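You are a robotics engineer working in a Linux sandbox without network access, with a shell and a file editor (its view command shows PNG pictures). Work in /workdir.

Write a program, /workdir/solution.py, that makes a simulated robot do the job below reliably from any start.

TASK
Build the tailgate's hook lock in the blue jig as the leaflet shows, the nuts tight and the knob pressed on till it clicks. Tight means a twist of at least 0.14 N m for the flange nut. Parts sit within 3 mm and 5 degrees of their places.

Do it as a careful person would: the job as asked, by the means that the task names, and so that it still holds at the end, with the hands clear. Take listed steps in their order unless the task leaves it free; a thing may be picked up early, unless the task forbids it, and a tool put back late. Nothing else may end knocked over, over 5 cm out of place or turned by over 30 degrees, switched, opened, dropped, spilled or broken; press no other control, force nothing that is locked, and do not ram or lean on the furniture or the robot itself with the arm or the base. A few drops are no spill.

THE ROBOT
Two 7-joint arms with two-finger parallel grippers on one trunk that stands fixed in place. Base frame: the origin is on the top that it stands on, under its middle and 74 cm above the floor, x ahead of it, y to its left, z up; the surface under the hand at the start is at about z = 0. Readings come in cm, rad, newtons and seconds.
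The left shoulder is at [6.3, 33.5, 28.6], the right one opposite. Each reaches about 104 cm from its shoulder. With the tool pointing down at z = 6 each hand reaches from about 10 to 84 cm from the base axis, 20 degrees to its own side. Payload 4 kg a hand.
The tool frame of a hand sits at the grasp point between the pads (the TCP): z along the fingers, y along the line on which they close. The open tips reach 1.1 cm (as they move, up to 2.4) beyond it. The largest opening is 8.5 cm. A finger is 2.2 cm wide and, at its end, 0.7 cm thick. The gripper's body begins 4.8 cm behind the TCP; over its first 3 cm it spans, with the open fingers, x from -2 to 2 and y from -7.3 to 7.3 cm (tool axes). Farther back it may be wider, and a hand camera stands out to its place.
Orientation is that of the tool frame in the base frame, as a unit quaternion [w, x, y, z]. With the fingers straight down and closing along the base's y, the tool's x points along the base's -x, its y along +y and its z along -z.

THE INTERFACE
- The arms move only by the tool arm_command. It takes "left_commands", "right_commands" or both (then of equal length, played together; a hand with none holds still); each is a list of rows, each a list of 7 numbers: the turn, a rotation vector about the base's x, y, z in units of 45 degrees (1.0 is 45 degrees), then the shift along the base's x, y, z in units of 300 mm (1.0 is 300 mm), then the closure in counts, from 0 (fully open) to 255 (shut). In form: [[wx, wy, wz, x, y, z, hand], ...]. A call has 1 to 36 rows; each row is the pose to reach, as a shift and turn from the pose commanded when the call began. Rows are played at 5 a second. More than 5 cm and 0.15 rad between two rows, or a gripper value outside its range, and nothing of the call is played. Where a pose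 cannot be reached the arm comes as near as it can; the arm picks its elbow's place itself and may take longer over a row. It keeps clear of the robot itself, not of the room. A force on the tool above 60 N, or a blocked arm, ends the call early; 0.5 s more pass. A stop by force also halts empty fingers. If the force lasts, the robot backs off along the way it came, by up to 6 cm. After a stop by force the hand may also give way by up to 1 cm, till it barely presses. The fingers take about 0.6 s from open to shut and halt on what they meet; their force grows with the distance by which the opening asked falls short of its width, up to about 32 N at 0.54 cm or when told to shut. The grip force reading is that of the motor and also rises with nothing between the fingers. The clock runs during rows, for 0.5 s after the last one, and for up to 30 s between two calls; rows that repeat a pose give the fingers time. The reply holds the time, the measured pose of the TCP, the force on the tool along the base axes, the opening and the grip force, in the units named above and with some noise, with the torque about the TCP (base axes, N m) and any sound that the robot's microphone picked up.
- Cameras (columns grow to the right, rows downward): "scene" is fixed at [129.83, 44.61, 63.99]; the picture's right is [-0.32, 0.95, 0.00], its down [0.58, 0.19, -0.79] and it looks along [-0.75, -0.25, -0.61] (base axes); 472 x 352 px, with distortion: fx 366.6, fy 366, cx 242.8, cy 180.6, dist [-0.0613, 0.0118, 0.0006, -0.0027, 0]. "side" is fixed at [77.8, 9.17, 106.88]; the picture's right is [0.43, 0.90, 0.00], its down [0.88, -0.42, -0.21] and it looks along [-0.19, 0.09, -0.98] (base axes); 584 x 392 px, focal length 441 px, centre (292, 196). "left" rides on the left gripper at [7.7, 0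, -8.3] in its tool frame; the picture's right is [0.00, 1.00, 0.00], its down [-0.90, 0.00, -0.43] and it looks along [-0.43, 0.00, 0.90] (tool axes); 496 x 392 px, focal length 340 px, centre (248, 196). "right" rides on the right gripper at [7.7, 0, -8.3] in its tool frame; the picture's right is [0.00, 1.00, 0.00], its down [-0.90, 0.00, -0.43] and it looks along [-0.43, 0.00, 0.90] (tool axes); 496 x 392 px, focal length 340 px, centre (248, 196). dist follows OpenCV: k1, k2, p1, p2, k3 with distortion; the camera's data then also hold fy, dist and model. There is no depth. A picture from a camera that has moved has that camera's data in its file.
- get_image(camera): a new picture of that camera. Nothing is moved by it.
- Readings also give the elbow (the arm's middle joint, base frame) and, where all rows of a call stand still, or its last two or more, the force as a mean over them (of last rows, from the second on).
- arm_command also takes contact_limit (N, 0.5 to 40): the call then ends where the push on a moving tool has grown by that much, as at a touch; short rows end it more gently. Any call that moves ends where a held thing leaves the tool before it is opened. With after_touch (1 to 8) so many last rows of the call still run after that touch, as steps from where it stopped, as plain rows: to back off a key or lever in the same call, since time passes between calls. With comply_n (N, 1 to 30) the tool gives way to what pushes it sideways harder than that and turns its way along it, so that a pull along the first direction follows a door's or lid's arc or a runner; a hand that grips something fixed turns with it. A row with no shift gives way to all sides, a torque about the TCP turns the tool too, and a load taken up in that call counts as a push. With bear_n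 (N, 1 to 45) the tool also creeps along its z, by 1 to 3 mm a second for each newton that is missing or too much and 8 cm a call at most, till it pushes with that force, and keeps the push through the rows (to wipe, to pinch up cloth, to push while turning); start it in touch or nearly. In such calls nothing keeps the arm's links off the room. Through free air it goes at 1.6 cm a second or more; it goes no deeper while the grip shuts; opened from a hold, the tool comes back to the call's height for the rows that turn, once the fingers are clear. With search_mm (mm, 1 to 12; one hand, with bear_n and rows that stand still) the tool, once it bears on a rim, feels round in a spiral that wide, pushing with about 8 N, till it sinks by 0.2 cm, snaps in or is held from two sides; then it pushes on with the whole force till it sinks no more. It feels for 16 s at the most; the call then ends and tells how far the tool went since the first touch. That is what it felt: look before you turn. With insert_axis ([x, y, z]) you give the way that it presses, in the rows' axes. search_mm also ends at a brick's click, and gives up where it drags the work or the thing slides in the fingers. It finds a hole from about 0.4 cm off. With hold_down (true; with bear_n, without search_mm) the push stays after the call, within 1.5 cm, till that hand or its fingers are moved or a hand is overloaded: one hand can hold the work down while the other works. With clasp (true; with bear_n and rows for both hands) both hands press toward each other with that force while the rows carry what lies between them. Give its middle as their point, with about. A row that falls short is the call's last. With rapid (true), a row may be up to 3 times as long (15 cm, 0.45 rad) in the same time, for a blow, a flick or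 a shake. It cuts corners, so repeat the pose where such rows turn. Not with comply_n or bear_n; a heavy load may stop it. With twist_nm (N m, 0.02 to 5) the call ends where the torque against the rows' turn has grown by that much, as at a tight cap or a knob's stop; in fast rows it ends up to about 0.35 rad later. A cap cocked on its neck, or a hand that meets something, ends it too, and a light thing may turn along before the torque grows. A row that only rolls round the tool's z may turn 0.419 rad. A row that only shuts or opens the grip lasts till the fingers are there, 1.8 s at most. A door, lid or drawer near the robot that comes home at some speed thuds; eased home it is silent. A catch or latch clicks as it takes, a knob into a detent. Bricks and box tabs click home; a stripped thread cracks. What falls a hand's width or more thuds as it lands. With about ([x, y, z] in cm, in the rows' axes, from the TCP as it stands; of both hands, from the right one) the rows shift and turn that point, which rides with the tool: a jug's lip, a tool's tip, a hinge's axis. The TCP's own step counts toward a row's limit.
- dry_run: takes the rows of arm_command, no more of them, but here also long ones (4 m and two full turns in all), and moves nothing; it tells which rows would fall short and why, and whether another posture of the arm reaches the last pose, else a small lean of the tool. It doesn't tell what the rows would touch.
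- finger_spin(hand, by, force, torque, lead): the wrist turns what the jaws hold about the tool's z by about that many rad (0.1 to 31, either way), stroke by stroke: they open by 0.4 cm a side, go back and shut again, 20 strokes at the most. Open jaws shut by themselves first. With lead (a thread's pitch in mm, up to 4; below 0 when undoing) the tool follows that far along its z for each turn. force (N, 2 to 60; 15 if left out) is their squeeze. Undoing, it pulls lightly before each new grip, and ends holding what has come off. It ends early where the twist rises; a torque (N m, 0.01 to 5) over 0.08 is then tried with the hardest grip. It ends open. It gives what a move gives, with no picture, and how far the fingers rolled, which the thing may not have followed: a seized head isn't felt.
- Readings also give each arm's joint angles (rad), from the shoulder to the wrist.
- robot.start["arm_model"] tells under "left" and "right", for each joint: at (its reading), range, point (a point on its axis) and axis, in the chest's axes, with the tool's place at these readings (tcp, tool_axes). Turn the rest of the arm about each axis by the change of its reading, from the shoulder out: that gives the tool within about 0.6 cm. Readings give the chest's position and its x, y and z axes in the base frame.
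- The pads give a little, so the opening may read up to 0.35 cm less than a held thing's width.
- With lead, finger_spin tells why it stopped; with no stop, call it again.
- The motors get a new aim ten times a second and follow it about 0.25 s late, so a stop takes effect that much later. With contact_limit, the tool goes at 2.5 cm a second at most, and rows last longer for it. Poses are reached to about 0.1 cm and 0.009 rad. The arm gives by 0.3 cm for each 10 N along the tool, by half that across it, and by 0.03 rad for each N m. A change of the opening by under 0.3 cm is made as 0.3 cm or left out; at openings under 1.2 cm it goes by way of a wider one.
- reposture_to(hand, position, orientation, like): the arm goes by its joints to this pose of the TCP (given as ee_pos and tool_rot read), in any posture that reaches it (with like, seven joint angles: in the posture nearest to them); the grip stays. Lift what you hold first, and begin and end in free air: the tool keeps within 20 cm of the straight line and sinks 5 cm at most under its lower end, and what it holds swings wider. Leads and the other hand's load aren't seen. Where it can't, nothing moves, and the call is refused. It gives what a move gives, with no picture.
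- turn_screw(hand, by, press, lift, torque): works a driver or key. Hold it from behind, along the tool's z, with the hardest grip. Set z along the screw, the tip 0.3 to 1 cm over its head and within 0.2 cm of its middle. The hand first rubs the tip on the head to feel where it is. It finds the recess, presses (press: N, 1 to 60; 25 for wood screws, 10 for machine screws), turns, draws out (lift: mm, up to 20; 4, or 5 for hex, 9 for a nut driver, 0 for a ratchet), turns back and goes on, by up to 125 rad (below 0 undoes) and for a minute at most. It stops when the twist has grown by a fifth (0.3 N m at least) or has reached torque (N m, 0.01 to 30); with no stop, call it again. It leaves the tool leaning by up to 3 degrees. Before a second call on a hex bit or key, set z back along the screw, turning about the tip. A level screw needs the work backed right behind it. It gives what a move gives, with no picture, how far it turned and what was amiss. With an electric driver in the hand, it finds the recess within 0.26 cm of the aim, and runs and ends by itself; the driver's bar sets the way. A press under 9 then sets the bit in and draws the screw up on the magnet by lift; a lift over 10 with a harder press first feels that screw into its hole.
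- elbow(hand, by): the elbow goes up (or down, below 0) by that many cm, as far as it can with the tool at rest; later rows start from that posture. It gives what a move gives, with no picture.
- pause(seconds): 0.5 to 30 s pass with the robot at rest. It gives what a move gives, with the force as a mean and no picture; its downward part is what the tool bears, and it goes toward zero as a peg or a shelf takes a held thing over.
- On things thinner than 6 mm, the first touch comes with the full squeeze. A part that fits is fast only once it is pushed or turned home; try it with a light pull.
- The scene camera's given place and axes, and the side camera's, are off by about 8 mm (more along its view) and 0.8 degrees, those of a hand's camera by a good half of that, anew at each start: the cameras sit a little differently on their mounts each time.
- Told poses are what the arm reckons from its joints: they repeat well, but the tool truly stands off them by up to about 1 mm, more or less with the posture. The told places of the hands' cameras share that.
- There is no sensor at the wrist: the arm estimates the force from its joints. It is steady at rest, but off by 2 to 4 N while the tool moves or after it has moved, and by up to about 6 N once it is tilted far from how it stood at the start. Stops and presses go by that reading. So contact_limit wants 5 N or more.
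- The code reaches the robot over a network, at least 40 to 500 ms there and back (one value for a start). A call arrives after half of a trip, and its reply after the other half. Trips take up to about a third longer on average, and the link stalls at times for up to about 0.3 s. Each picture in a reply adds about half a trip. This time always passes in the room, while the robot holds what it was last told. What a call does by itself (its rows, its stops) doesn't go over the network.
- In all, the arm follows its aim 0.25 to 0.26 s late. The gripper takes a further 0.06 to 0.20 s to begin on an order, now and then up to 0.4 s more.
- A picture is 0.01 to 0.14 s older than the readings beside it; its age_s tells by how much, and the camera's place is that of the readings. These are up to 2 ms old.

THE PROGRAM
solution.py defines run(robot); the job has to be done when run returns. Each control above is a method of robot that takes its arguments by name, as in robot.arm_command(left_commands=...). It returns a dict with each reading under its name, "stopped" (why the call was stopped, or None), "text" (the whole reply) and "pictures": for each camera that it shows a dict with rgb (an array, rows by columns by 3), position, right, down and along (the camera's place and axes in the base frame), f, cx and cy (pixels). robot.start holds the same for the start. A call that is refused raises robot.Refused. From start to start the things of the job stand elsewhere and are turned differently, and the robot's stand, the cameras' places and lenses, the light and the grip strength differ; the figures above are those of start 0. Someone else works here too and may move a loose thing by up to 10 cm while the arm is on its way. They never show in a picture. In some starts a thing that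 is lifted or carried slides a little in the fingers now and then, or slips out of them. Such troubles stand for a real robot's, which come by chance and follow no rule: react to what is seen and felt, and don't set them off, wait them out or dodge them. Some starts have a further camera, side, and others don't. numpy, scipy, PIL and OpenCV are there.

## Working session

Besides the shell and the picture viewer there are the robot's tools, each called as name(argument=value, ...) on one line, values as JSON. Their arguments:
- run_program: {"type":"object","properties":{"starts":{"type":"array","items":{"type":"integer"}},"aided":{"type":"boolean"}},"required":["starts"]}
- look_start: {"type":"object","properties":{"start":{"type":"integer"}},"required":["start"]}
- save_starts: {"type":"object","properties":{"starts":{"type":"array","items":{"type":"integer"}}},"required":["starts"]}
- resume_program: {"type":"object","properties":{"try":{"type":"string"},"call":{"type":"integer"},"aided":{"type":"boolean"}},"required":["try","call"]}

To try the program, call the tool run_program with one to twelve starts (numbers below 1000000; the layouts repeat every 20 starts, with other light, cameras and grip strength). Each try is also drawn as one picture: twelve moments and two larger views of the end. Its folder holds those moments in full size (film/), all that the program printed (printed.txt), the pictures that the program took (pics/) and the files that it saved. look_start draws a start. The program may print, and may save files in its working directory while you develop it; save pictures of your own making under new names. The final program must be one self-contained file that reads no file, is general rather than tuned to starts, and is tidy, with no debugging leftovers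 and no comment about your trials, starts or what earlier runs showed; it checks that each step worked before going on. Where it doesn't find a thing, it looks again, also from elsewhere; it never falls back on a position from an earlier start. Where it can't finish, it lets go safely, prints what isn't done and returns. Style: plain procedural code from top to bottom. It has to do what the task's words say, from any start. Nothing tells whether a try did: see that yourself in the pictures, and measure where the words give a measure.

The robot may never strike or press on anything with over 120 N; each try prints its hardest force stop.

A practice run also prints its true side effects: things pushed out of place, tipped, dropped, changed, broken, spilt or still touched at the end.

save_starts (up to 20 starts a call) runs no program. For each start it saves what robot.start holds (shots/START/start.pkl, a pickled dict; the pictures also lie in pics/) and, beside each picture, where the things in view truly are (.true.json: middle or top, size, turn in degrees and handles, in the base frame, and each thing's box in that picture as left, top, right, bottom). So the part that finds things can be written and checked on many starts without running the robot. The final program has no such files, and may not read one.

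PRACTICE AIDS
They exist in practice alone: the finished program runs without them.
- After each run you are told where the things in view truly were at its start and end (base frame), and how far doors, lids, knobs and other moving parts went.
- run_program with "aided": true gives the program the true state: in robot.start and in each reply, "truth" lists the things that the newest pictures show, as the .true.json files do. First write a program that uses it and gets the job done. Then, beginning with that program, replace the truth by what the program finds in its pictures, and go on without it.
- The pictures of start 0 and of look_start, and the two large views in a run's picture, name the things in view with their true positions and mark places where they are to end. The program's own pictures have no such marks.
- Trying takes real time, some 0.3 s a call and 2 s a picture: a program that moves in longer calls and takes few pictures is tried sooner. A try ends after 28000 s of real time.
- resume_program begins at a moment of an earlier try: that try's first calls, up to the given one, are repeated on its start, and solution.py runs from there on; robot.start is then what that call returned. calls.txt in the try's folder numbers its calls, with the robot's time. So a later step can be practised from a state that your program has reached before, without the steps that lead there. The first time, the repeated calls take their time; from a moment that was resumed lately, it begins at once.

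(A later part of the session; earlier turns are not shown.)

```bash
cd /workdir; cat src/f_find.py; cat src/c_see.py
```

```text
# ---------------------------------------------------------------- Finding the loose parts

CELL = 0.15  # of the maps in which outlines are sought

# For each kind: its colour, how many there are, its turns of symmetry (0 if round), and how it may rest,
# as (height of its origin, tilt); the usual way comes first.
KINDS = {
    "back plate": ("steel", 1, 1, [(0, 0)]),
    "cover plate": ("steel", 1, 1, [(0, 0)]),
    "hook": ("gold", 1, 1, [(0, 0)]),
    "lever": ("grey", 1, 1, [(0, 0)]),
    "link bar": ("steel", 1, 2, [(0, 0)]),
    "pin block": ("brown", 1, 2, [(0, 0)]),
    "washer stand": ("brown", 1, 2, [(0, 0)]),
    "knob": ("red", 1, 0, [(0, 0), (0.95, 1.35), (3.3, np.pi)]),
    "safety pin": ("green", 1, 0, [(0.3, 1.41), (5.8, np.pi)]),
    "washer": ("gold", 2, 0, [(1.2, 0), (0, 0)]),
    "buffer": ("grey", 1, 0, [(0, 0), (1.09, np.pi / 2)]),
    "bush": ("gold", 2, 0, [(0, 0), (0.79, np.pi / 2)]),
    "collar": ("steel", 2, 0, [(0, 0), (1.25, np.pi / 2)]),
    "nut": ("steel", 3, 6, [(0, 0), (1.1, 1.76), (1.4, np.pi)]),
    "link pin": ("steel", 2, 0, [(2.5, 0), (0.79, np.pi / 2), (2.7, np.pi)]),
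}
HOLDERS = {"link pin": "pin block", "washer": "washer stand"}


def part_of(thing):
    return S.shapes[thing.kind], thing.pose


def middle_of(thing):
    corners = S.shapes[thing.kind].corners
    return apply(thing.pose, (corners.min(0) + corners.max(0)) / 2)


def clear_part(view):
    """A mask of the picture's part in which the table shows from near enough."""
    rows, columns = view.image.shape[:2]
    pixels = np.stack(np.meshgrid(np.arange(4, columns, 8), np.arange(4, rows, 8)), -1)
    rays = unit(np.dstack([(pixels - view.centre) / view.focal, np.ones(pixels.shape[:2])])) @ view.camera[:3, :3].T
    eye = view.camera[:3, 3]
    points = eye + rays * ((eye[2] - S.table - 1) / np.maximum(-rays[..., 2:], 0.01))
    blockers = view.blockers + S.own[:-1] + solids(S.shapes["leaflet"], S.leaflet.pose)
    clear = ~hidden(points.reshape(-1, 3), eye, blockers).reshape(rays.shape[:2]) & (rays[..., 2] < -0.5)
    return cv2.resize(cv2.erode(np.float32(clear), np.ones((3, 3)), borderValue=0), (columns, rows))


def edge_map(views, height, corner, size):
    """The edges on a level plane as the views agree on them, each a complex number with its angle doubled."""
    total, weight = np.zeros(size[::-1], np.complex64), 0.7
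    cells = np.array([[CELL, 0, corner[0]], [0, CELL, corner[1]], [0, 0, height], [0, 0, 1]])
    for view in views:
        if not hasattr(view, "layers"):
            logs = np.log(view.image + 20)
            shade = logs.mean(-1, keepdims=True)
            view.layers = np.dstack([1.15 * (logs - shade) + 0.58 * shade, clear_part(view)])
        lens = np.array([[view.focal, 0, view.centre[0]], [0, view.focal, view.centre[1]], [0, 0, 1]])
        plane = cv2.warpPerspective(view.layers, lens @ inv(view.camera)[:3] @ cells, size,
                                    flags=cv2.INTER_LINEAR | cv2.WARP_INVERSE_MAP)
        x, y, wide, high = cv2.boundingRect(np.uint8(plane[..., 3] > 0))
        if wide:
            part = plane[y:y + high, x:x + wide, :3]
            slope = cv2.Sobel(part, -1, 1, 0, scale=1 / 8) + 1j * cv2.Sobel(part, -1, 0, 1, scale=1 / 8)
            tensor = (slope * slope).sum(-1)
            total[y:y + high, x:x + wide] += plane[y:y + high, x:x + wide, 3] * tensor / (abs(tensor) + 0.003)
            weight = weight + plane[..., 3]
    return total / weight


def resting(kind, rest):
    """A part's pose at rest over the base's origin, and the points and directions of its main edges from above."""
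    body, eye = S.shapes[kind], np.array([0.2, 0.1, 300.0])
    pose = frame((0, 0, S.table + rest[0]), about(1, rest[1]) @ about(2, np.pi / 6 * (kind == "nut")))
    rows = contour(body, apply(inv(pose), eye))
    points, directions = apply(pose, rows[:, 0]), rows[:, 1] @ pose[:3, :3].T
    level = (abs(directions[:, 2]) < 0.4) & ~hidden(points, eye, solids(body, pose))
    heights = points[level, 2]
    height = max(heights, key=lambda z: (abs(heights - z) < 0.3).sum() + 0.01 * z)
    level &= abs(points[:, 2] - height) < 0.3 + 1.5 * np.sin(rest[1])
    return pose, points[level], directions[level]


def best_matches(kind, rest, views, middle, reach, count):
    """The poses within reach of a point at which a resting part's outline from above best matches the edges."""
    pose, points, directions = resting(kind, rest)
    corner, size = np.subtract(middle[:2], reach), tuple(2 * fft.next_fast_len(int(r / CELL)) for r in reach)
    edges, cell = edge_map(views, np.median(points[:, 2]), corner, size), CELL
    spots, across, turns = points[:, :2] @ (1, 1j), -(directions[:, :2] @ (1, 1j)) ** 2, KINDS[kind][2]
    if abs(spots).max() > 4:
        edges, cell = 1.3 * (ndimage.uniform_filter(edges, 3)[::2, ::2]), 2 * CELL
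    sweep = 2 * np.pi if 0 < rest[1] < np.pi else 2 * np.pi / turns if turns else 0.01
    spectrum, best, best_yaw = fft.fft2(edges), np.zeros(edges.shape), np.zeros(edges.shape)
    for yaw in np.arange(0, sweep, 1.8 * cell / abs(spots).max()):
        stencil, turned = np.zeros(edges.shape, np.complex64), spots * np.exp(1j * yaw) / cell
        np.add.at(stencil, (np.rint(turned.imag).astype(int), np.rint(turned.real).astype(int)),
                  across * np.exp(2j * yaw) / len(spots))
        score = fft.ifft2(spectrum * fft.fft2(stencil).conj()).real
        best_yaw[score > best] = yaw
        best = np.maximum(best, score)
    row, column = np.nonzero((best == ndimage.maximum_filter(best, 9)) & (best > 0.25))
    order = np.argsort(-best[row, column])[:count]
    return [flat(corner[0] + cell * x, corner[1] + cell * y, 0, best_yaw[y, x]) @ pose
            for y, x in zip(row[order], column[order])]


def colour_share(kind, pose, views, blockers):
    """The share of a part's skin that has its colour in the views."""
    body, hits = S.shapes[kind], [np.zeros(1)]
    rows = body.skin[::max(1, len(body.skin) // 300)]
    if kind == "safety pin":
        rows = rows[rows[:, 0, 2] > 3.9]
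    low, high = COLOURS[KINDS[kind][0]]
    for view in views:
        eye = apply(inv(pose), view.camera[:3, 3])
        points, _ = visible(body, pose, view, rows[(unit(eye - rows[:, 0]) * rows[:, 1]).sum(1) > 0.25], blockers)
        column, row = np.rint(project(view, points)).astype(int).T
        tint = tints(view.image[row, column]) - view.wood
        hits.append(np.where(view.image[row, column].max(1) > 235, 0.5, ((tint > low) & (tint < high)).all(-1)))
    return np.concatenate(hits).mean()


def views_of(point, views, most=4):
    """The nearest few of the views that show a point."""
    showing = [view for view in views if in_picture(view, project(view, point), 10)
               and not hidden(point[None], view.camera[:3, 3], view.blockers + S.own[:-1])[0]]
    return sorted(showing, key=lambda view: norm(view.camera[:3, 3] - point))[:most]


def likeness(kind, pose, views, blockers):
    """How well a part at a pose matches the views in outline and colour."""
    colour = colour_share(kind, pose, views, blockers)
    return support(S.shapes[kind], pose, views, blockers) * min(1, 0.3 + 1.5 * colour) + 0.1 * (kind == "safety pin")


def refit(thing, views, blockers, sink=0.02, fallen=False):
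    """Fits a loose thing to the views, and tells how well it then matches. A fallen one may lean on something."""
    body, middle, axis = S.shapes[thing.kind], frame(middle_of(thing)), thing.pose[:3, 2]
    starts = [(thing.pose, (0.5, 0.5, 0.3 if fallen else sink, 1e-4, 1e-4, 0.2), 0)]
    if abs(axis[2]) < 0.999:
        leans = [np.eye(4)] + [frame(along * axis + 0.5 * UP, rot(tilt * np.cross(UP, axis)))
                               for tilt in (-0.2, 0.2) for along in (-0.5, 0, 0.5)]
    else:
        tilts = ((0.1, 0.5), (0.2, 1), (0.35, 1.6)) if thing.kind in HEAVY else ((0.25, 0.3),)
        leans = [frame(up * UP, rot(tilt * way)) for tilt, up in tilts for way in ring(0, 0, 1, 0, 6) if fallen]
    starts += [(middle @ lean @ inv(middle) @ thing.pose, (0.5, 0.5, 0.3, 0.1, 0.1, 0.2), 0.1) for lean in leans]
    thing.match, reaches = -1, (10, 7, 4, 3, 2, 1.5) if fallen and thing.kind in HEAVY else (4, 3, 2, 1.5)
    for start, slack, doubt in starts:
        if thing.match + doubt < 0.9:
            pose = fit([(body, start)], views, middle, slack, blockers, reaches) @ start
            match = likeness(thing.kind, pose, views, blockers) - doubt
            if match > thing.match:
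                thing.pose, thing.match = pose, match
    return thing.match


def overlap(thing, other):
    """The share of a thing that lies over or under another."""
    skin = S.shapes[thing.kind].skin[:, 0]
    points = apply(thing.pose, skin[::max(1, len(skin) // 100)]) * (1, 1, 0) - UP
    return hidden(points, points.mean(0) + 300 * UP, solids(S.shapes[other.kind], other.pose)).mean()


def loose(kind=None):
    return [thing for thing in S.things if thing.kind in KINDS and kind in (None, thing.kind)
            and not thing.built and thing is not S.held]


def missing():
    return [kind for kind in SITES if sum(thing.kind == kind for thing in S.things) < KINDS[kind][1]]


def stands_free(thing, most):
    """Whether a thing's place is not another's, and it has a holder under it if it stands raised."""
    others = [other for other in S.things if other is not S.held]
    shares = [(other.kind == HOLDERS.get(thing.kind), overlap(thing, other)) for other in others]
    needs_holder = thing.kind in HOLDERS and thing.pose[2, 3] > S.table + 1
    return (all(holder or share < most for holder, share in shares)
            and all(norm((middle_of(other) - middle_of(thing))[:2]) > 1.2 for other in others if other.kind in SITES)
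            and (not needs_holder or any(holder and share > 0.3 for holder, share in shares))
            and all(overlap(other, thing) < most or HOLDERS.get(other.kind) == thing.kind for other in others))


def take_stock(views, middle, reach):
    """Adds to the known things what stands in the usual way within reach (in x and y) of a point, large ones first."""
    for kinds in (list(KINDS)[:7], list(KINDS)[7:]):
        blockers, found = obstacles(), []
        for kind in kinds:
            _, count, _, rests = KINDS[kind]
            if sum(thing.kind == kind and thing.built for thing in S.things) == count:
                continue
            for pose in best_matches(kind, rests[0], views, middle, reach, count + 5):
                thing = SimpleNamespace(kind=kind, pose=pose)
                showing = views_of(middle_of(thing), views)
                if showing and colour_share(kind, pose, showing, blockers) > 0.15 and stands_free(thing, 0.75):
                    refit(thing, showing, blockers)
                    found.append(thing)
        for thing in sorted(found, key=lambda thing: -thing.match):
            if thing.match > 0.68 and stands_free(thing, 0.6):
                new_thing(thing.kind, thing.pose, thing.match)


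def can_lie_there(thing, slack):
    """Whether a thing touches the table or another thing, and does not lie in any."""
    skin, others = S.shapes[thing.kind].skin, [other for other in S.things if other is not S.held]
    skin = skin[::max(1, len(skin) // 150)]
    points, core = apply(thing.pose, skin[:, 0]), apply(thing.pose, skin[:, 0] - 0.1 * skin[:, 1]) + slack / 2 * UP
    gap = np.minimum(clearance(frame(points), np.zeros((1, 4)), obstacles()), points[:, 2] - S.table).min()
    buried = np.any([core[:, 2] < S.table] + [inside(S.shapes[other.kind], other.pose, core) for other in others], 0)
    twins = [other for other in others if other.kind == thing.kind and norm(middle_of(other) - middle_of(thing)) < 1]
    return gap < slack and buried.mean() < slack / 2 and not twins


def shown_share(thing, views, blockers):
    """The share of a thing's outline that other things leave in view."""
    shown, whole = (sum(len(outline(*part_of(thing), view, around)[0]) for view in views) for around in (blockers, ()))
    return shown / (whole + 1)


def fallen_ones(kind, views, middle, reach):
    """Whatever may be a part that has fallen, in any way and on anything, the best match first."""
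    poses = [pose for height, tilt in KINDS[kind][3] for level in (0, 1.1, 2.3, 3.5, 4.8)
             for pose in best_matches(kind, (height + level, tilt), views, middle, reach, 4 if level else 7)]
    if kind.endswith("plate"):  # its outline is much the same either way round
        corners = S.shapes[kind].corners
        poses += [pose @ flat(*(corners.min(0) + corners.max(0))[:2], 0, np.pi) for pose in poses]
    number = len(S.built)
    if kind == STEPS[number][0]:
        poses += [raised(goal_of(number), height) for height in (0, 1, *STEPS[number][3])]
    blockers, likely, found = obstacles(), [], []
    for pose in poses:
        thing = SimpleNamespace(kind=kind, pose=pose)
        thing.views = views_of(middle_of(thing), views)
        thing.match = colour_share(kind, pose, thing.views, blockers)
        if thing.match > 0.15 and (kind in HEAVY or can_lie_there(thing, 0.6)):
            likely.append(thing)
    for thing in sorted(likely, key=lambda thing: -thing.match)[:24 if kind in HEAVY else None]:
        if 0.25 < refit(thing, thing.views, blockers, fallen=True) < 0.7 and 0.8 < thing.pose[2, 2] < 0.999:
            refit(thing, thing.views, blockers, fallen=True)  # it may lean further
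        if can_lie_there(thing, 0.3) and shown_share(thing, thing.views, blockers) > 0.3:
            found.append(thing)
    return sorted(found, key=lambda thing: -thing.match)


def view_round(point, distance, count):
    views = []
    for _ in range(count):
        views += look_at(point, distance, unlike=views, slant=0.45)
    return views


def search(kind, views, middle, reach):
    """Seeks a missing part in views, and looks closer at what may be it; tells whether it was found."""
    take_stock(views, middle, reach)
    seen, found = [], []
    for thing in fallen_ones(kind, views, middle, reach) if kind in missing() else []:
        spot, size = middle_of(thing), norm(np.ptp(S.shapes[kind].corners, axis=0))
        unseen = len(seen) < 4 and all(norm(spot - other) > 3 for other in seen)
        if unseen and thing.match > 0.3 and all(other.match < 0.75 for other in found):
            seen.append(spot)
            found += fallen_ones(kind, view_round(spot, 17 + size / 2, 3), spot, (4 + size, 4 + size))[:1]
            note("closer", kind, thing.match, spot, [(round(t.match, 2), t.pose[:3, 3], t.pose[:3, 2]) for t in found[::-1]])
    best = max(found, key=lambda thing: thing.match, default=None)
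    if best is not None and best.match > 0.6:
        new_thing(kind, best.pose, best.match)
    return kind not in missing()


def forget(thing):
    """Strikes a thing off the known ones, to be sought round its last place."""
    S.things = [other for other in S.things if other is not thing]
    S.lost.append((thing.kind, middle_of(thing)))


def search_lost():
    """Looks for what has gone from its place, round that place first."""
    while S.lost:
        kind, spot = S.lost.pop()
        if kind in missing():
            set_fingers(OPEN)
            spot = np.array([*spot[:2], S.table])
            search(kind, view_round(spot, 30, 3), spot, (24, 24))


def search_table(kind):
    """Looks for a part all over the table, and again from other places; tells whether it was found."""
    set_fingers(OPEN)
    return any(search(kind, view_table(shift), *table_side()) for shift in (5, -3, 1))


# ---------------------------------------------------------------- Matching shapes to pictures

def project(view, points):
    local = apply(inv(view.camera), points)
    return local[..., :2] / np.maximum(local[..., 2:], 0.1) * view.focal + view.centre


def in_picture(view, pixels, border=3):
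    return ((pixels > border) & (pixels < np.array(view.image.shape[1::-1]) - 1 - border)).all(-1)


def sample(image, pixels):
    return cv2.remap(image, pixels.astype(np.float32), None, cv2.INTER_CUBIC,
                     borderMode=cv2.BORDER_REPLICATE)


def solids(body, pose):
    """The planes of a placed body's pieces, each set with a ball that holds the piece."""
    return [(planes @ inv(pose), apply(pose, piece.mean(0)), norm(piece - piece.mean(0), axis=1).max())
            for planes, piece in zip(body.planes, body.pieces)]


def hidden(points, eye, blockers):
    """Which points a blocker hides from the eye."""
    covered, ray = np.zeros(len(points), bool), unit(points - eye)
    for planes, middle, radius in blockers:
        along = ray @ (middle - eye)
        near = np.flatnonzero(~covered & ((middle - eye) @ (middle - eye) - along ** 2 < radius ** 2))
        if len(near):
            here = points[near] @ planes[:, :3].T + planes[:, 3] + 0.015
            there = planes[:, :3] @ eye + planes[:, 3] + 0.015
            cut = here / np.where(here == there, 1e-9, here - there)
            covered[near] = (~((here > 0) & (there > 0)).any(1)
                             & (np.where(here > 0, cut, 0).max(1) < np.where(there > 0, cut, 1).min(1)))
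    return covered


def visible(body, pose, view, rows, blockers):
    """Of rows that begin with a point and a direction on a body, those in view, in the base frame."""
    points, directions = apply(pose, rows[:, 0]), rows[:, 1] @ pose[:3, :3].T
    seen = in_picture(view, project(view, points))
    seen[seen] = ~hidden(points[seen], view.camera[:3, 3], [*view.blockers, *solids(body, pose), *blockers])
    return points[seen], directions[seen]


def contour(body, eye):
    """The edges that show from an eye in the body's frame: its silhouette and its sharp creases."""
    points, _, first, second = body.edges.transpose(1, 0, 2)
    front, back = (((eye - points) * normal).sum(1) > 0 for normal in (first, second))
    return body.edges[(front != back) | (front & ((first * second).sum(1) < 0.8))]


def outline(body, pose, view, blockers=()):
    return visible(body, pose, view, contour(body, apply(inv(pose), view.camera[:3, 3])), blockers)


def contrast(step, level):
    """The strength of a colour step; a change of hue counts for more than one of shade."""
    shade = step.mean(-1, keepdims=True)
    return np.sqrt(shade[..., 0] ** 2 + 4 * ((step - shade) ** 2).mean(-1)) / (level + 20)


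def seek_edges(view, points, directions, reach):
    """Seeks an edge within reach pixels across each point.

    Gives how far off it is, how a shift of the point changes that, and how clear the edge is.
    """
    if not len(points):
        return np.zeros(0), np.zeros((0, 3)), np.zeros(0)
    pixels = project(view, points)
    along = unit(project(view, points + 0.01 * directions) - pixels)
    across = np.c_[-along[:, 1], along[:, 0]]
    steps = np.arange(-reach - 1.5, reach + 1.6, 0.5)
    lines = pixels[:, None] + steps[:, None] * across[:, None]
    profile = sum(sample(view.image, lines + k * along[:, None]) for k in (-1, 0, 1)) / 3
    strength = contrast(profile[:, 2:] - profile[:, :-2], profile.mean((1, 2))[:, None])
    peaks = (strength[:, 1:-1] >= strength[:, :-2]) & (strength[:, 1:-1] > strength[:, 2:])
    best = np.argmax(peaks * np.minimum(strength[:, 1:-1], 0.15) * np.exp(-(steps[2:-2] / reach) ** 2), 1)
    row = np.arange(len(points))
    before, peak, after = strength[row, best], strength[row, best + 1], strength[row, best + 2]
    offset = steps[2:-2][best] + 0.25 * (before - after) / np.minimum(before - 2 * peak + after, -1e-9)
    found = peaks[row, best] & (peak > 0.025)
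    local = apply(inv(view.camera), points)
    slope = np.c_[across, -(across * local[:, :2]).sum(1) / local[:, 2]] * view.focal / local[:, 2:]
    return found * offset, slope @ view.camera[:3, :3].T, found * np.minimum(peak / 0.08, 1)


def solve(slopes, offsets, weights, reach, slack, drift):
    """The step that best explains the offsets, leaves outliers out and keeps the drift in its slack."""
    step, stiffness = np.zeros(len(slack)), 1 / np.square(slack)
    for scale in np.geomspace(reach, max(0.45, reach / 6), 8):
        pull = slopes.T * weights / (1 + ((offsets - slopes @ step) / scale) ** 2)
        step = np.linalg.solve(pull @ slopes + np.diag(stiffness), pull @ offsets - stiffness * drift)
    return step


def fit(parts, views, pivot, slack, blockers=(), reaches=(4, 3, 2, 1.5)):
    """The motion that brings the outlines of parts, as (body, pose), onto the edges in the views.

    The slack tells how freely they may shift along the pivot's axes and turn about them.
    """
    step, motion = np.zeros(6), np.eye(4)
    for reach in reaches:
        found, moved = [], [(body, motion @ pose) for body, pose in parts]
        each_other = [solid for part in moved for solid in solids(*part)] if len(parts) > 1 else []
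        for view in views:
            outlines = [outline(*part, view, [*blockers, *each_other]) for part in moved]
            points, directions = (np.vstack(column) for column in zip(*outlines))
            offset, slope, weight = seek_edges(view, points, directions, reach)
            slope = slope @ pivot[:3, :3]
            found.append(np.c_[slope, np.cross(apply(inv(pivot), points) - step[:3], slope), offset, weight])
        found = np.vstack(found)
        step += solve(found[:, :6], found[:, 6], found[:, 7], reach, slack, step)
        motion = pivot @ frame(step[:3], rot(step[3:])) @ inv(pivot)
    return motion


def support(body, pose, views, blockers=()):
    """The share of a body's outline that lies on edges in the views."""
    hits = [np.zeros(1)]
    for view in views:
        offset, _, weight = seek_edges(view, *outline(body, pose, view, blockers), 2)
        hits.append(np.minimum(1, 1.5 * weight) * (abs(offset) < 1.1))
    return np.concatenate(hits).mean()
```

```bash
cd /workdir; cat src/b_parts.py; cat dev.py; cat x_run.py; cat sm.py; grep -h "settle link" runs/02[679]*/log.txt runs/030*/log.txt | awk '{print $0}' | head -120
```

```text
# ---------------------------------------------------------------- The parts and their places

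STUDS = [(-4.2, 0.0), (4.2, 0.0), (0.0, 2.6)]  # for the hook, the lever and the buffer
TAILS = [(-3.4, -3.2), (3.4, -3.2)]
PIN_HOLE = (7.3, 0.0)
NEST = flat(-0.06, 0.08, 1.0)  # the back plate in the jig
LEAFLET = np.array([(-21, 0, 0.3), (21, 0, 0.3), (21, 14.5, 28.3), (-21, 14.5, 28.3)])  # its face, on a stand


def tube(outer, inner, height):
    return shape([lathe([(outer, 0), (outer, height)])], [(0, 0, inner, height), (0, 0, inner, 0)], 0.15)


def jig_shape():
    blocks = [box(x - 1.46, x + 1.46, y - 0.29, y + 0.29, 0.9, 1.5) for x in (-4.55, 5.5) for y in (-5.09, 5.09)]
    stops = [box(-7.73, -7.16, -3.39, -1.15, 0.9, 1.5), box(8.77, 9.34, -4.09, -2.15, 0.9, 1.5)]
    striker = [lathe([(2.7, 0.9), (2.7, 1.68)], -10.8, 0.15), lathe([(0.8, 1.4), (0.8, 3.1), (0.56, 3.6)], -10.8, 0.15)]
    fork = [box(9.65, 13, -1.62, 1.92, 0.9, 1.68), box(9.73, 10.83, 1.35, 1.85, 1.4, 2.31),
            box(9.73, 10.83, -1.55, -1.05, 1.4, 2.31)]
    bolts = [lathe([(0.83, 0.9), (0.83, 1.23)], x, y) for x in (-13.73, 13.73) for y in (-5.56, 5.56)]
    return shape([box(-15, 15, -6.8, 6.8, 0, 1)] + blocks + stops + striker + fork + bolts, spacing=0.3)


def hook_shape():
    spine = [(0, 0), (-2.87, 1.25), (-6.7, 1.87), (-7.57, 1.64), (-8.27, 0.94), (-8.5, 0), (-8.27, -0.94)]
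    arm = [slab([(*a, 0.98), (*b, 0.98)], 0, 1) for a, b in zip(spine, spine[1:])]
    return shape([slab([(0, 0, 1.71), (0.8, -3.2, 1.11)], 0, 1)] + arm, [(0, 0, 0.84, 1), (0.8, -3.2, 0.43, 1)])


def lever_shape():
    pieces = [slab([(0, 0, 1.71), (-0.8, -3.2, 1.11)], 0, 1), slab([(0, 0, 1), (8, 0, 1)], 0, 1),
              lathe([(0.5, 0.9), (0.5, 2.4), (0.38, 2.8)], 8, 0)]
    return shape(pieces, [(0, 0, 0.84, 1), (-0.8, -3.2, 0.43, 1), (3.1, 0, 0.45, 1)])


def back_shape():
    studs = [lathe([(0.49, 0.1), (0.49, 5.15), (0.39, 5.48)], x, y) for x, y in STUDS]
    return shape([box(-7, 8.61, -4.8, 4.49, 0, 0.25), box(-6.96, 8.56, 4.26, 4.5, 0, 2.56)] + studs,
                 [(*PIN_HOLE, 0.45, 0.25)], 0.25)


def cover_shape():
    sheet = slab([(x, y, 0.65) for x in (-5.38, 7.98) for y in (-3.87, 3.27)], 0, 0.25)
    return shape([sheet, box(-2.5, 2.5, -4.78, -4.54, 0, 2.35)],
                 [(x, y, 0.53, 0.25) for x, y in STUDS] + [(*PIN_HOLE, 0.45, 0.25)], 0.25)


def make_shapes():
    return {
        "jig": jig_shape(),
        "leaflet": shape([np.vstack([LEAFLET, box(-21, 21, 0, 14.7, 0, 0.1)])], spacing=0.8),
        "pin block": shape([box(-8.1, 8.1, -1.8, 1.8, 0, 4.2)], spacing=0.4),
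        "washer stand": shape([box(-5, 5, -2, 2, 0, 0.3)] + [box(x - 0.7, x + 0.7, -2, 2, 0.1, 1.2) for x in (-3, 3)],
                              spacing=0.3),
        "back plate": back_shape(),
        "buffer": tube(1.09, 0.55, 3.3),
        "bush": tube(0.79, 0.53, 3.3),
        "washer": tube(1.48, 0.86, 0.4),
        "lever": lever_shape(),
        "hook": hook_shape(),
        "link bar": shape([slab([(-3.4, 0, 1.01), (3.4, 0, 1.01)], 0, 0.8)], [(x, 0, 0.43, 0.8) for x in (-3.4, 3.4)]),
        "link pin": shape([lathe([(0.79, 1.7), (0.79, 2.55), (0.7, 2.7)]),
                           lathe([(0.28, 0), (0.39, 0.3), (0.39, 1.75)])], spacing=0.15),
        "collar": tube(1.25, 0.85, 1.8),
        "cover plate": cover_shape(),
        "nut": shape([lathe([(1.08, 0), (1.08, 0.2)]), lathe([(0.98, 0.1), (0.98, 1.4)], count=6)],
                     [(0, 0, 0.5, 1.4), (0, 0, 0.5, 0)], 0.15),
        "safety pin": shape([lathe([(0.24, 0), (0.38, 0.45), (0.38, 3.85)]), lathe([(0.7, 3.8), (0.7, 4.85)]),
                             lathe([(1.1, 4.8), (1.1, 5.6), (0.88, 5.8)])], spacing=0.15),
        "knob": shape([lathe([(0.87, 0), (0.87, 0.9)]), lathe([(0.87, 0.86), (1.39, 1.88), (1.5, 2.6), (1.2, 3.3)])],
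                      spacing=0.15),
    }
import pickle, time, copy, os, traceback, glob
np.set_printoptions(precision=3, suppress=True, linewidth=200)
def log(*a):
    with open('log.txt', 'a') as f: print(*a, file=f)
def note(*a): log('   #', *[round(float(x), 3) if isinstance(x, (float, np.floating)) else x for x in a])
def short(t):
    import re
    t = re.sub(r' \((left|right) hand\)', '', t).replace('the force on the tool changed by as much as was asked', 'TOUCH'); return re.sub('; the commanded pose.*', '', t)[:300]
class Spy:
    def __init__(s, robot, n=0): s.r = robot; s.start = robot.start; s.Refused = robot.Refused; s.n = n
    def __getattr__(s, name):
        def call(**kw):
            s.n += 1
            try: r = getattr(s.r, name)(**kw)
            except s.Refused as e:
                s.n -= 1; log(s.n, name, 'REFUSED', str(e)[:200], np.array(kw.get('position', 0)), np.array(kw.get('like', 0)), S.reply[S.hand + '_joint angles']); raise
            h = getattr(S, 'hand', 'left')
            if name == 'get_image': log(s.n, 'image', kw['camera']); s.truth = r.get('truth'); return r
            rows = kw.get(h + '_commands'); opt = {k: v for k, v in kw.items() if 'commands' not in k and k not in ('hand', 'orientation', 'like', 'position')}
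            d = f"{len(rows)}r d={np.array(rows[-1][3:6]) * 30} w={np.array(rows[-1][:3]) * np.pi / 4} g={rows[-1][6]}" if rows else ''
            if h + '_ee_pos' in r:
                extra = [l for l in r['text'].split('\n') if l.strip() and not l.startswith(('left_', 'right_', 't:', 'chest', 'left joints', 'right joints', 'stop'))]
                log(s.n, f"t={r['t']}", name[:6], d, opt or '', '->', r[h + '_ee_pos'], 'F', r[h + '_ft_force'], 'T', r[h + '_torque'], 'op', r[h + '_opening'], r[h + '_gripper_force'], short(r['stopped'] or ''), '|', ' / '.join(extra)[:400])
            return r
        return call
def state():
    d = {k: v for k, v in vars(S).items() if k not in ('robot', 'shapes', 'reply')}
    d['reply'] = {k: v for k, v in S.reply.items() if k not in ('pictures', 'truth')}; return d
def checkpoint(tag):
    os.makedirs('cp', exist_ok=True); pickle.dump(state(), open(f'cp/{S.robot.n}.pkl', 'wb')); log('CHECKPOINT', S.robot.n, tag)
def restore(robot, run, n):
    vars(S).clear(); vars(S).update(pickle.load(open(f'/workdir/runs/{run}/cp/{n}.pkl', 'rb'))); S.shapes = make_shapes(); S.robot = Spy(robot, n); S.aim = getattr(S, 'aim', tool())
_make_view, _snap = make_view, snap
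def make_view(picture):
    global LAST; LAST = picture; return _make_view(picture)
def snap():
    v = _snap(); os.makedirs('views', exist_ok=True)
    pickle.dump(({k: x for k, x in LAST.items() if k != 'rgb'}, cv2.imencode('.png', LAST['rgb'])[1], v.opening, state()), open(f'views/{S.robot.n}.pkl', 'wb')); return v
def moment(q, load=0.0):
    up, fo = np.sin(q[..., 1]), np.sin(q[..., 1] + q[..., 3]); T = pose_at(q); out = unit((T[..., :3, 3] - WRIST * T[..., :3, 2] - shoulder()) * (1, 1, 0))
    ha = (T[..., :3, 2] * out).sum(-1)
    return 9.81 * (2.05 * up + .97 * fo + .31 * ha) + load * (.4208 * up + .3143 * fo + .31 * ha)
def wide_grip(view):
    body, pose = S.shapes[S.held.kind], view.tool @ S.grip; pivot = view.tool @ frame((0, 0, tip_at(view.opening) - 0.9)); best = []
    for a in (0, -.1, .1, -.2, .2, -.3, .3):
        for b in (0, -.1, .1):
            p = pivot @ frame(turn=rot([b, a, 0])) @ inv(pivot) @ pose
            p = fit([(body, p)], [view], pivot, (.05, .05, .05, .05, .05, .05), reaches=(12, 8, 5, 3, 2, 1.5)) @ p; best.append((support(body, p, [view]), p))
    m, p = max(best, key=lambda x: x[0]); return m, change(np.eye(4), inv(pivot) @ p @ inv(pose) @ pivot)
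_run, _do_step = run, do_step
def do_step(number):
    checkpoint(f'step {number} {STEPS[number][0]}'); return _do_step(number)
def run(robot):
    try: _run(Spy(robot))
    except Exception: traceback.print_exc(); log(traceback.format_exc())
    checkpoint('end'); print(len(S.built), S.reply['t'], round(time.process_time()))
import sys, glob, re
for d in sorted(glob.glob(f'/workdir/runs/{sys.argv[1]}*')):
    pr = open(d + '/printed.txt').read().strip().split('\n'); out = []; n = 0; st = ''; stuck = 0; ref = 0; plans = 0; slide = 0
    for l in open(d + '/log.txt'):
        w = l.split()
        if not w: continue
        if w[0].isdigit(): n = w[0]
        if w[0] == 'CHECKPOINT': st = ''.join(w[3:5]); continue
        tag = f'{n}[{st}]'
        m = re.search(r'blocked|left the tool|thud|crack|Traceback|above 60|out of reach', l)
        if 'REFUSED' in l: ref += 1
        elif m and int(n) > 2: out.append(f'{tag}!{m.group(0)}')
        if w[0] != '#': continue
        nums = [float(x) for x in re.findall(r'-?\d+\.?\d*(?:e-?\d+)?', l.replace('float64', ''))]
        k = w[1]
        if k == 'stuck': stuck += 1
        if k == 'plan': plans += 1
        if k == 'grip' and len(nums) > 3 and abs(nums[3]) > .2: slide += 1
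        if k == 'SLIPPED': out.append(f'{tag}SLIP{[round(x) for x in nums]}')
        if k == 'closer': out.append(f'{tag}closer({nums[1]:.0f},{nums[2]:.0f})->{nums[4] if len(nums) > 4 else None}')
        if k == 'missing' and '[]' not in l: out.append(l.strip()[2:])
        if k in ('still', 'settle', 'grip') and nums[0] < .5 or (k == 'review' and nums[0] < .6 and (w[-1] == 'True' or nums[0] < .5)): out.append(f'{tag}{k}{"" if k != "review" or w[-1] == "True" else "-" + w[2]}={nums[0]:.2f}')
        if k == 'rolled' and not 34 < nums[0] < 42: out.append(f'{tag}rolled={nums[0]}')
        if k == 'seat' and (abs(nums[2]) > .25 or max(map(abs, nums[:2])) > .3): out.append(f'{tag}seat{nums[:3]}')
    print(d.split('/')[-1], '|', ' / '.join(pr[-2:])[:150], f'| plans {plans} stuck {stuck} refused {ref} slides {slide} |', ' '.join(out[:int(sys.argv[2]) if len(sys.argv) > 2 else 25]))
   # settle link bar 0.983 [-0.015 -0.001  0.    -0.     0.    -0.001]
   # settle link pin 0.941 [ 0.029 -0.036  0.     0.     0.    -0.   ]
   # settle link pin 0.951 [ 0.017  0.004  0.    -0.     0.     0.   ]
   # settle link bar 0.971 [-0.045  0.021  0.    -0.     0.    -0.   ]
   # settle link pin 0.845 [ 0.015  0.053  0.    -0.     0.    -0.001]
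   # settle link pin 0.91 [ 0.097  0.027  0.    -0.     0.     0.   ]
   # settle link bar 0.961 [-0.011 -0.001  0.     0.     0.    -0.001]
   # settle link pin 0.786 [ 0.063  0.033  0.    -0.     0.     0.   ]
   # settle link pin 0.881 [-0.01   0.004  0.     0.    -0.    -0.   ]
   # settle link bar 0.963 [-0.005  0.035  0.    -0.     0.     0.004]
   # settle link pin 0.844 [ 0.019  0.014  0.    -0.     0.    -0.001]
   # settle link pin 0.892 [-0.009  0.031  0.    -0.     0.    -0.   ]
   # settle link bar 0.973 [-0.018  0.035  0.    -0.     0.     0.006]
   # settle link pin 0.986 [ 0.035 -0.038  0.     0.     0.    -0.001]
   # settle link pin 0.973 [ 0.011  0.019  0.    -0.     0.    -0.   ]
   # settle link bar 0.972 [-0.007  0.045  0.    -0.     0.    -0.001]
   # settle link pin 0.837 [ 0.039  0.016  0.    -0.     0.    -0.001]
   # settle link pin 0.858 [-0.046  0.069  0.    -0.    -0.    -0.001]
   # settle link bar 0.959 [-0.052 -0.023  0.     0.     0.    -0.004]
   # settle link pin 0.866 [ 0.006 -0.019  0.     0.     0.    -0.   ]
   # settle link pin 0.974 [ 0.046  0.015  0.    -0.     0.     0.   ]
   # settle link bar 0.976 [ 0.002 -0.004  0.    -0.     0.     0.005]
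   # settle link pin 0.881 [-0.019  0.011  0.    -0.    -0.     0.001]
   # settle link pin 0.967 [ 0.06   0.064  0.    -0.     0.    -0.   ]
   # settle link bar 0.958 [ 0.044  0.039  0.    -0.     0.     0.005]
   # settle link pin 0.913 [-0.026  0.028 -0.     0.    -0.     0.001]
   # settle link pin 0.935 [-0.099 -0.071 -0.     0.    -0.    -0.   ]
   # settle link bar 0.95 [ 0.03  -0.019 -0.     0.    -0.     0.001]
   # settle link pin 0.887 [ 0.022 -0.014 -0.    -0.     0.     0.001]
   # settle link pin 0.927 [-0.08   0.039 -0.    -0.    -0.    -0.   ]
   # settle link bar 0.967 [-0.009 -0.04   0.     0.     0.     0.   ]
   # settle link pin 0.827 [ 0.065  0.02   0.     0.     0.    -0.   ]
   # settle link pin 0.852 [-0.104  0.047  0.    -0.    -0.     0.   ]
   # settle link bar 0.955 [-0.005 -0.035  0.     0.     0.     0.005]
   # settle link pin 0.938 [ 0.023  0.042  0.    -0.     0.     0.   ]
   # settle link pin 0.962 [ 0.105 -0.137  0.     0.     0.     0.   ]
   # settle link bar 0.963 [ 0.018  0.019  0.     0.     0.    -0.002]
   # settle link pin 0.942 [ 0.016 -0.008  0.     0.     0.     0.   ]
   # settle link pin 0.939 [-0.057  0.055  0.    -0.    -0.     0.   ]
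   # settle link bar 0.975 [-0.034 -0.004  0.    -0.     0.     0.003]
   # settle link pin 0.912 [ 0.006  0.    -0.    -0.     0.     0.001]
   # settle link pin 0.899 [ 0.045  0.045  0.    -0.     0.    -0.   ]
   # settle link bar 0.932 [-0.03   0.026  0.     0.     0.    -0.   ]
   # settle link pin 0.841 [ 0.013 -0.012  0.     0.     0.    -0.001]
   # settle link pin 0.913 [ 0.212 -0.104  0.     0.     0.     0.   ]
   # settle link bar 0.982 [-0.029  0.008  0.    -0.     0.     0.001]
   # settle link pin 0.895 [ 0.034 -0.001 -0.    -0.     0.    -0.001]
   # settle link pin 0.953 [ 0.067  0.037  0.    -0.     0.     0.   ]
   # settle link bar 0.929 [-0.015  0.013  0.     0.     0.     0.003]
   # settle link pin 0.817 [ 0.008  0.03  -0.    -0.     0.     0.001]
   # settle link pin 0.826 [-0.029 -0.     0.     0.    -0.    -0.   ]
   # settle link bar 0.967 [-0.033 -0.001  0.    -0.     0.    -0.005]
   # settle link pin 0.958 [ 0.018 -0.011  0.     0.     0.     0.   ]
   # settle link pin 0.96 [ 0.074  0.108  0.    -0.     0.    -0.   ]
   # settle link bar 0.964 [ 0.029 -0.011  0.    -0.     0.     0.004]
   # settle link pin 0.926 [ 0.057  0.039  0.    -0.     0.    -0.   ]
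   # settle link pin 0.895 [-0.026  0.106  0.    -0.    -0.    -0.001]
   # settle link bar 0.988 [-0.02  -0.004  0.     0.     0.    -0.003]
   # settle link pin 0.912 [ 0.116 -0.019  0.     0.     0.     0.001]
   # settle link pin 0.826 [-0.032  0.053  0.    -0.    -0.    -0.   ]
   # settle link bar 0.965 [-0.016  0.009  0.    -0.     0.     0.005]
   # settle link pin 0.869 [ 0.01  -0.037 -0.     0.     0.    -0.   ]
   # settle link pin 0.883 [ 0.089  0.018  0.    -0.     0.     0.   ]
   # settle link bar 0.945 [-0.002  0.028  0.    -0.     0.    -0.005]
   # settle link pin 0.751 [ 0.    -0.079  0.     0.    -0.    -0.   ]
   # settle link pin 0.696 [ 0.061  0.025 -0.    -0.     0.     0.   ]
   # settle link pin 0.898 [ 0.051  0.018 -0.    -0.     0.     0.   ]
   # settle link bar 0.964 [-0.019  0.028  0.    -0.     0.     0.001]
   # settle link pin 0.894 [ 0.001  0.022  0.    -0.    -0.    -0.002]
   # settle link pin 0.923 [0.102 0.01  0.    0.    0.    0.   ]
   # settle link bar 0.922 [-0.034  0.019  0.    -0.     0.    -0.002]
   # settle link pin 0.809 [ 0.023 -0.018  0.     0.     0.    -0.   ]
   # settle link pin 0.889 [ 0.025  0.083  0.    -0.     0.     0.   ]
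   # settle link bar 0.943 [-0.006  0.016  0.    -0.     0.    -0.002]
   # settle link pin 0.865 [ 0.017 -0.017  0.     0.     0.     0.   ]
   # settle link pin 0.948 [ 0.062  0.082  0.    -0.     0.    -0.   ]
   # settle link bar 0.931 [ 0.008 -0.025  0.     0.     0.     0.002]
   # settle link pin 0.78 [ 0.044  0.016  0.    -0.     0.     0.001]
   # settle link pin 0.778 [ 0.001  0.081  0.    -0.    -0.    -0.001]
   # settle link bar 0.863 [-0.005 -0.003  0.    -0.     0.    -0.001]
   # settle link pin 0.832 [ 0.055  0.052  0.    -0.     0.    -0.001]
   # settle link pin 0.845 [-0.148  0.124  0.    -0.    -0.     0.   ]
   # settle link bar 0.943 [-0.02   0.023  0.    -0.     0.     0.006]
   # settle link pin 0.876 [0.03  0.014 0.    0.    0.    0.   ]
   # settle link pin 0.957 [ 0.006  0.019  0.    -0.     0.     0.   ]
   # settle link bar 0.97 [0.014 0.002 0.    0.    0.    0.001]
   # settle link pin 0.937 [-0.052  0.049  0.    -0.    -0.     0.001]
   # settle link pin 0.922 [ 0.086  0.042  0.    -0.     0.     0.001]
   # settle link bar 0.959 [-0.074 -0.045  0.     0.     0.     0.005]
   # settle link pin 0.841 [ 0.183 -0.073 -0.     0.     0.    -0.   ]
   # settle link pin 0.33 [ 0.008  0.048 -0.    -0.     0.    -0.   ]
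   # settle link pin 0.644 [-0.023  0.142 -0.    -0.    -0.    -0.   ]
   # settle link bar 0.965 [ 0.056  0.017  0.    -0.     0.     0.003]
   # settle link pin 0.925 [-0.11  -0.042 -0.     0.    -0.     0.   ]
   # settle link pin 0.894 [ 0.049 -0.078 -0.     0.     0.    -0.   ]
   # settle link bar 0.985 [-0.023  0.011  0.    -0.     0.     0.001]
   # settle link pin 0.822 [ 0.06   0.076  0.    -0.     0.    -0.   ]
   # settle link pin 0.907 [ 0.085  0.02   0.    -0.     0.     0.   ]
   # settle link bar 0.932 [ 0.01  -0.016  0.    -0.     0.    -0.001]
   # settle link pin 0.758 [ 0.046  0.048  0.    -0.     0.    -0.   ]
   # settle link pin 0.848 [-0.047  0.06   0.    -0.    -0.    -0.   ]
```

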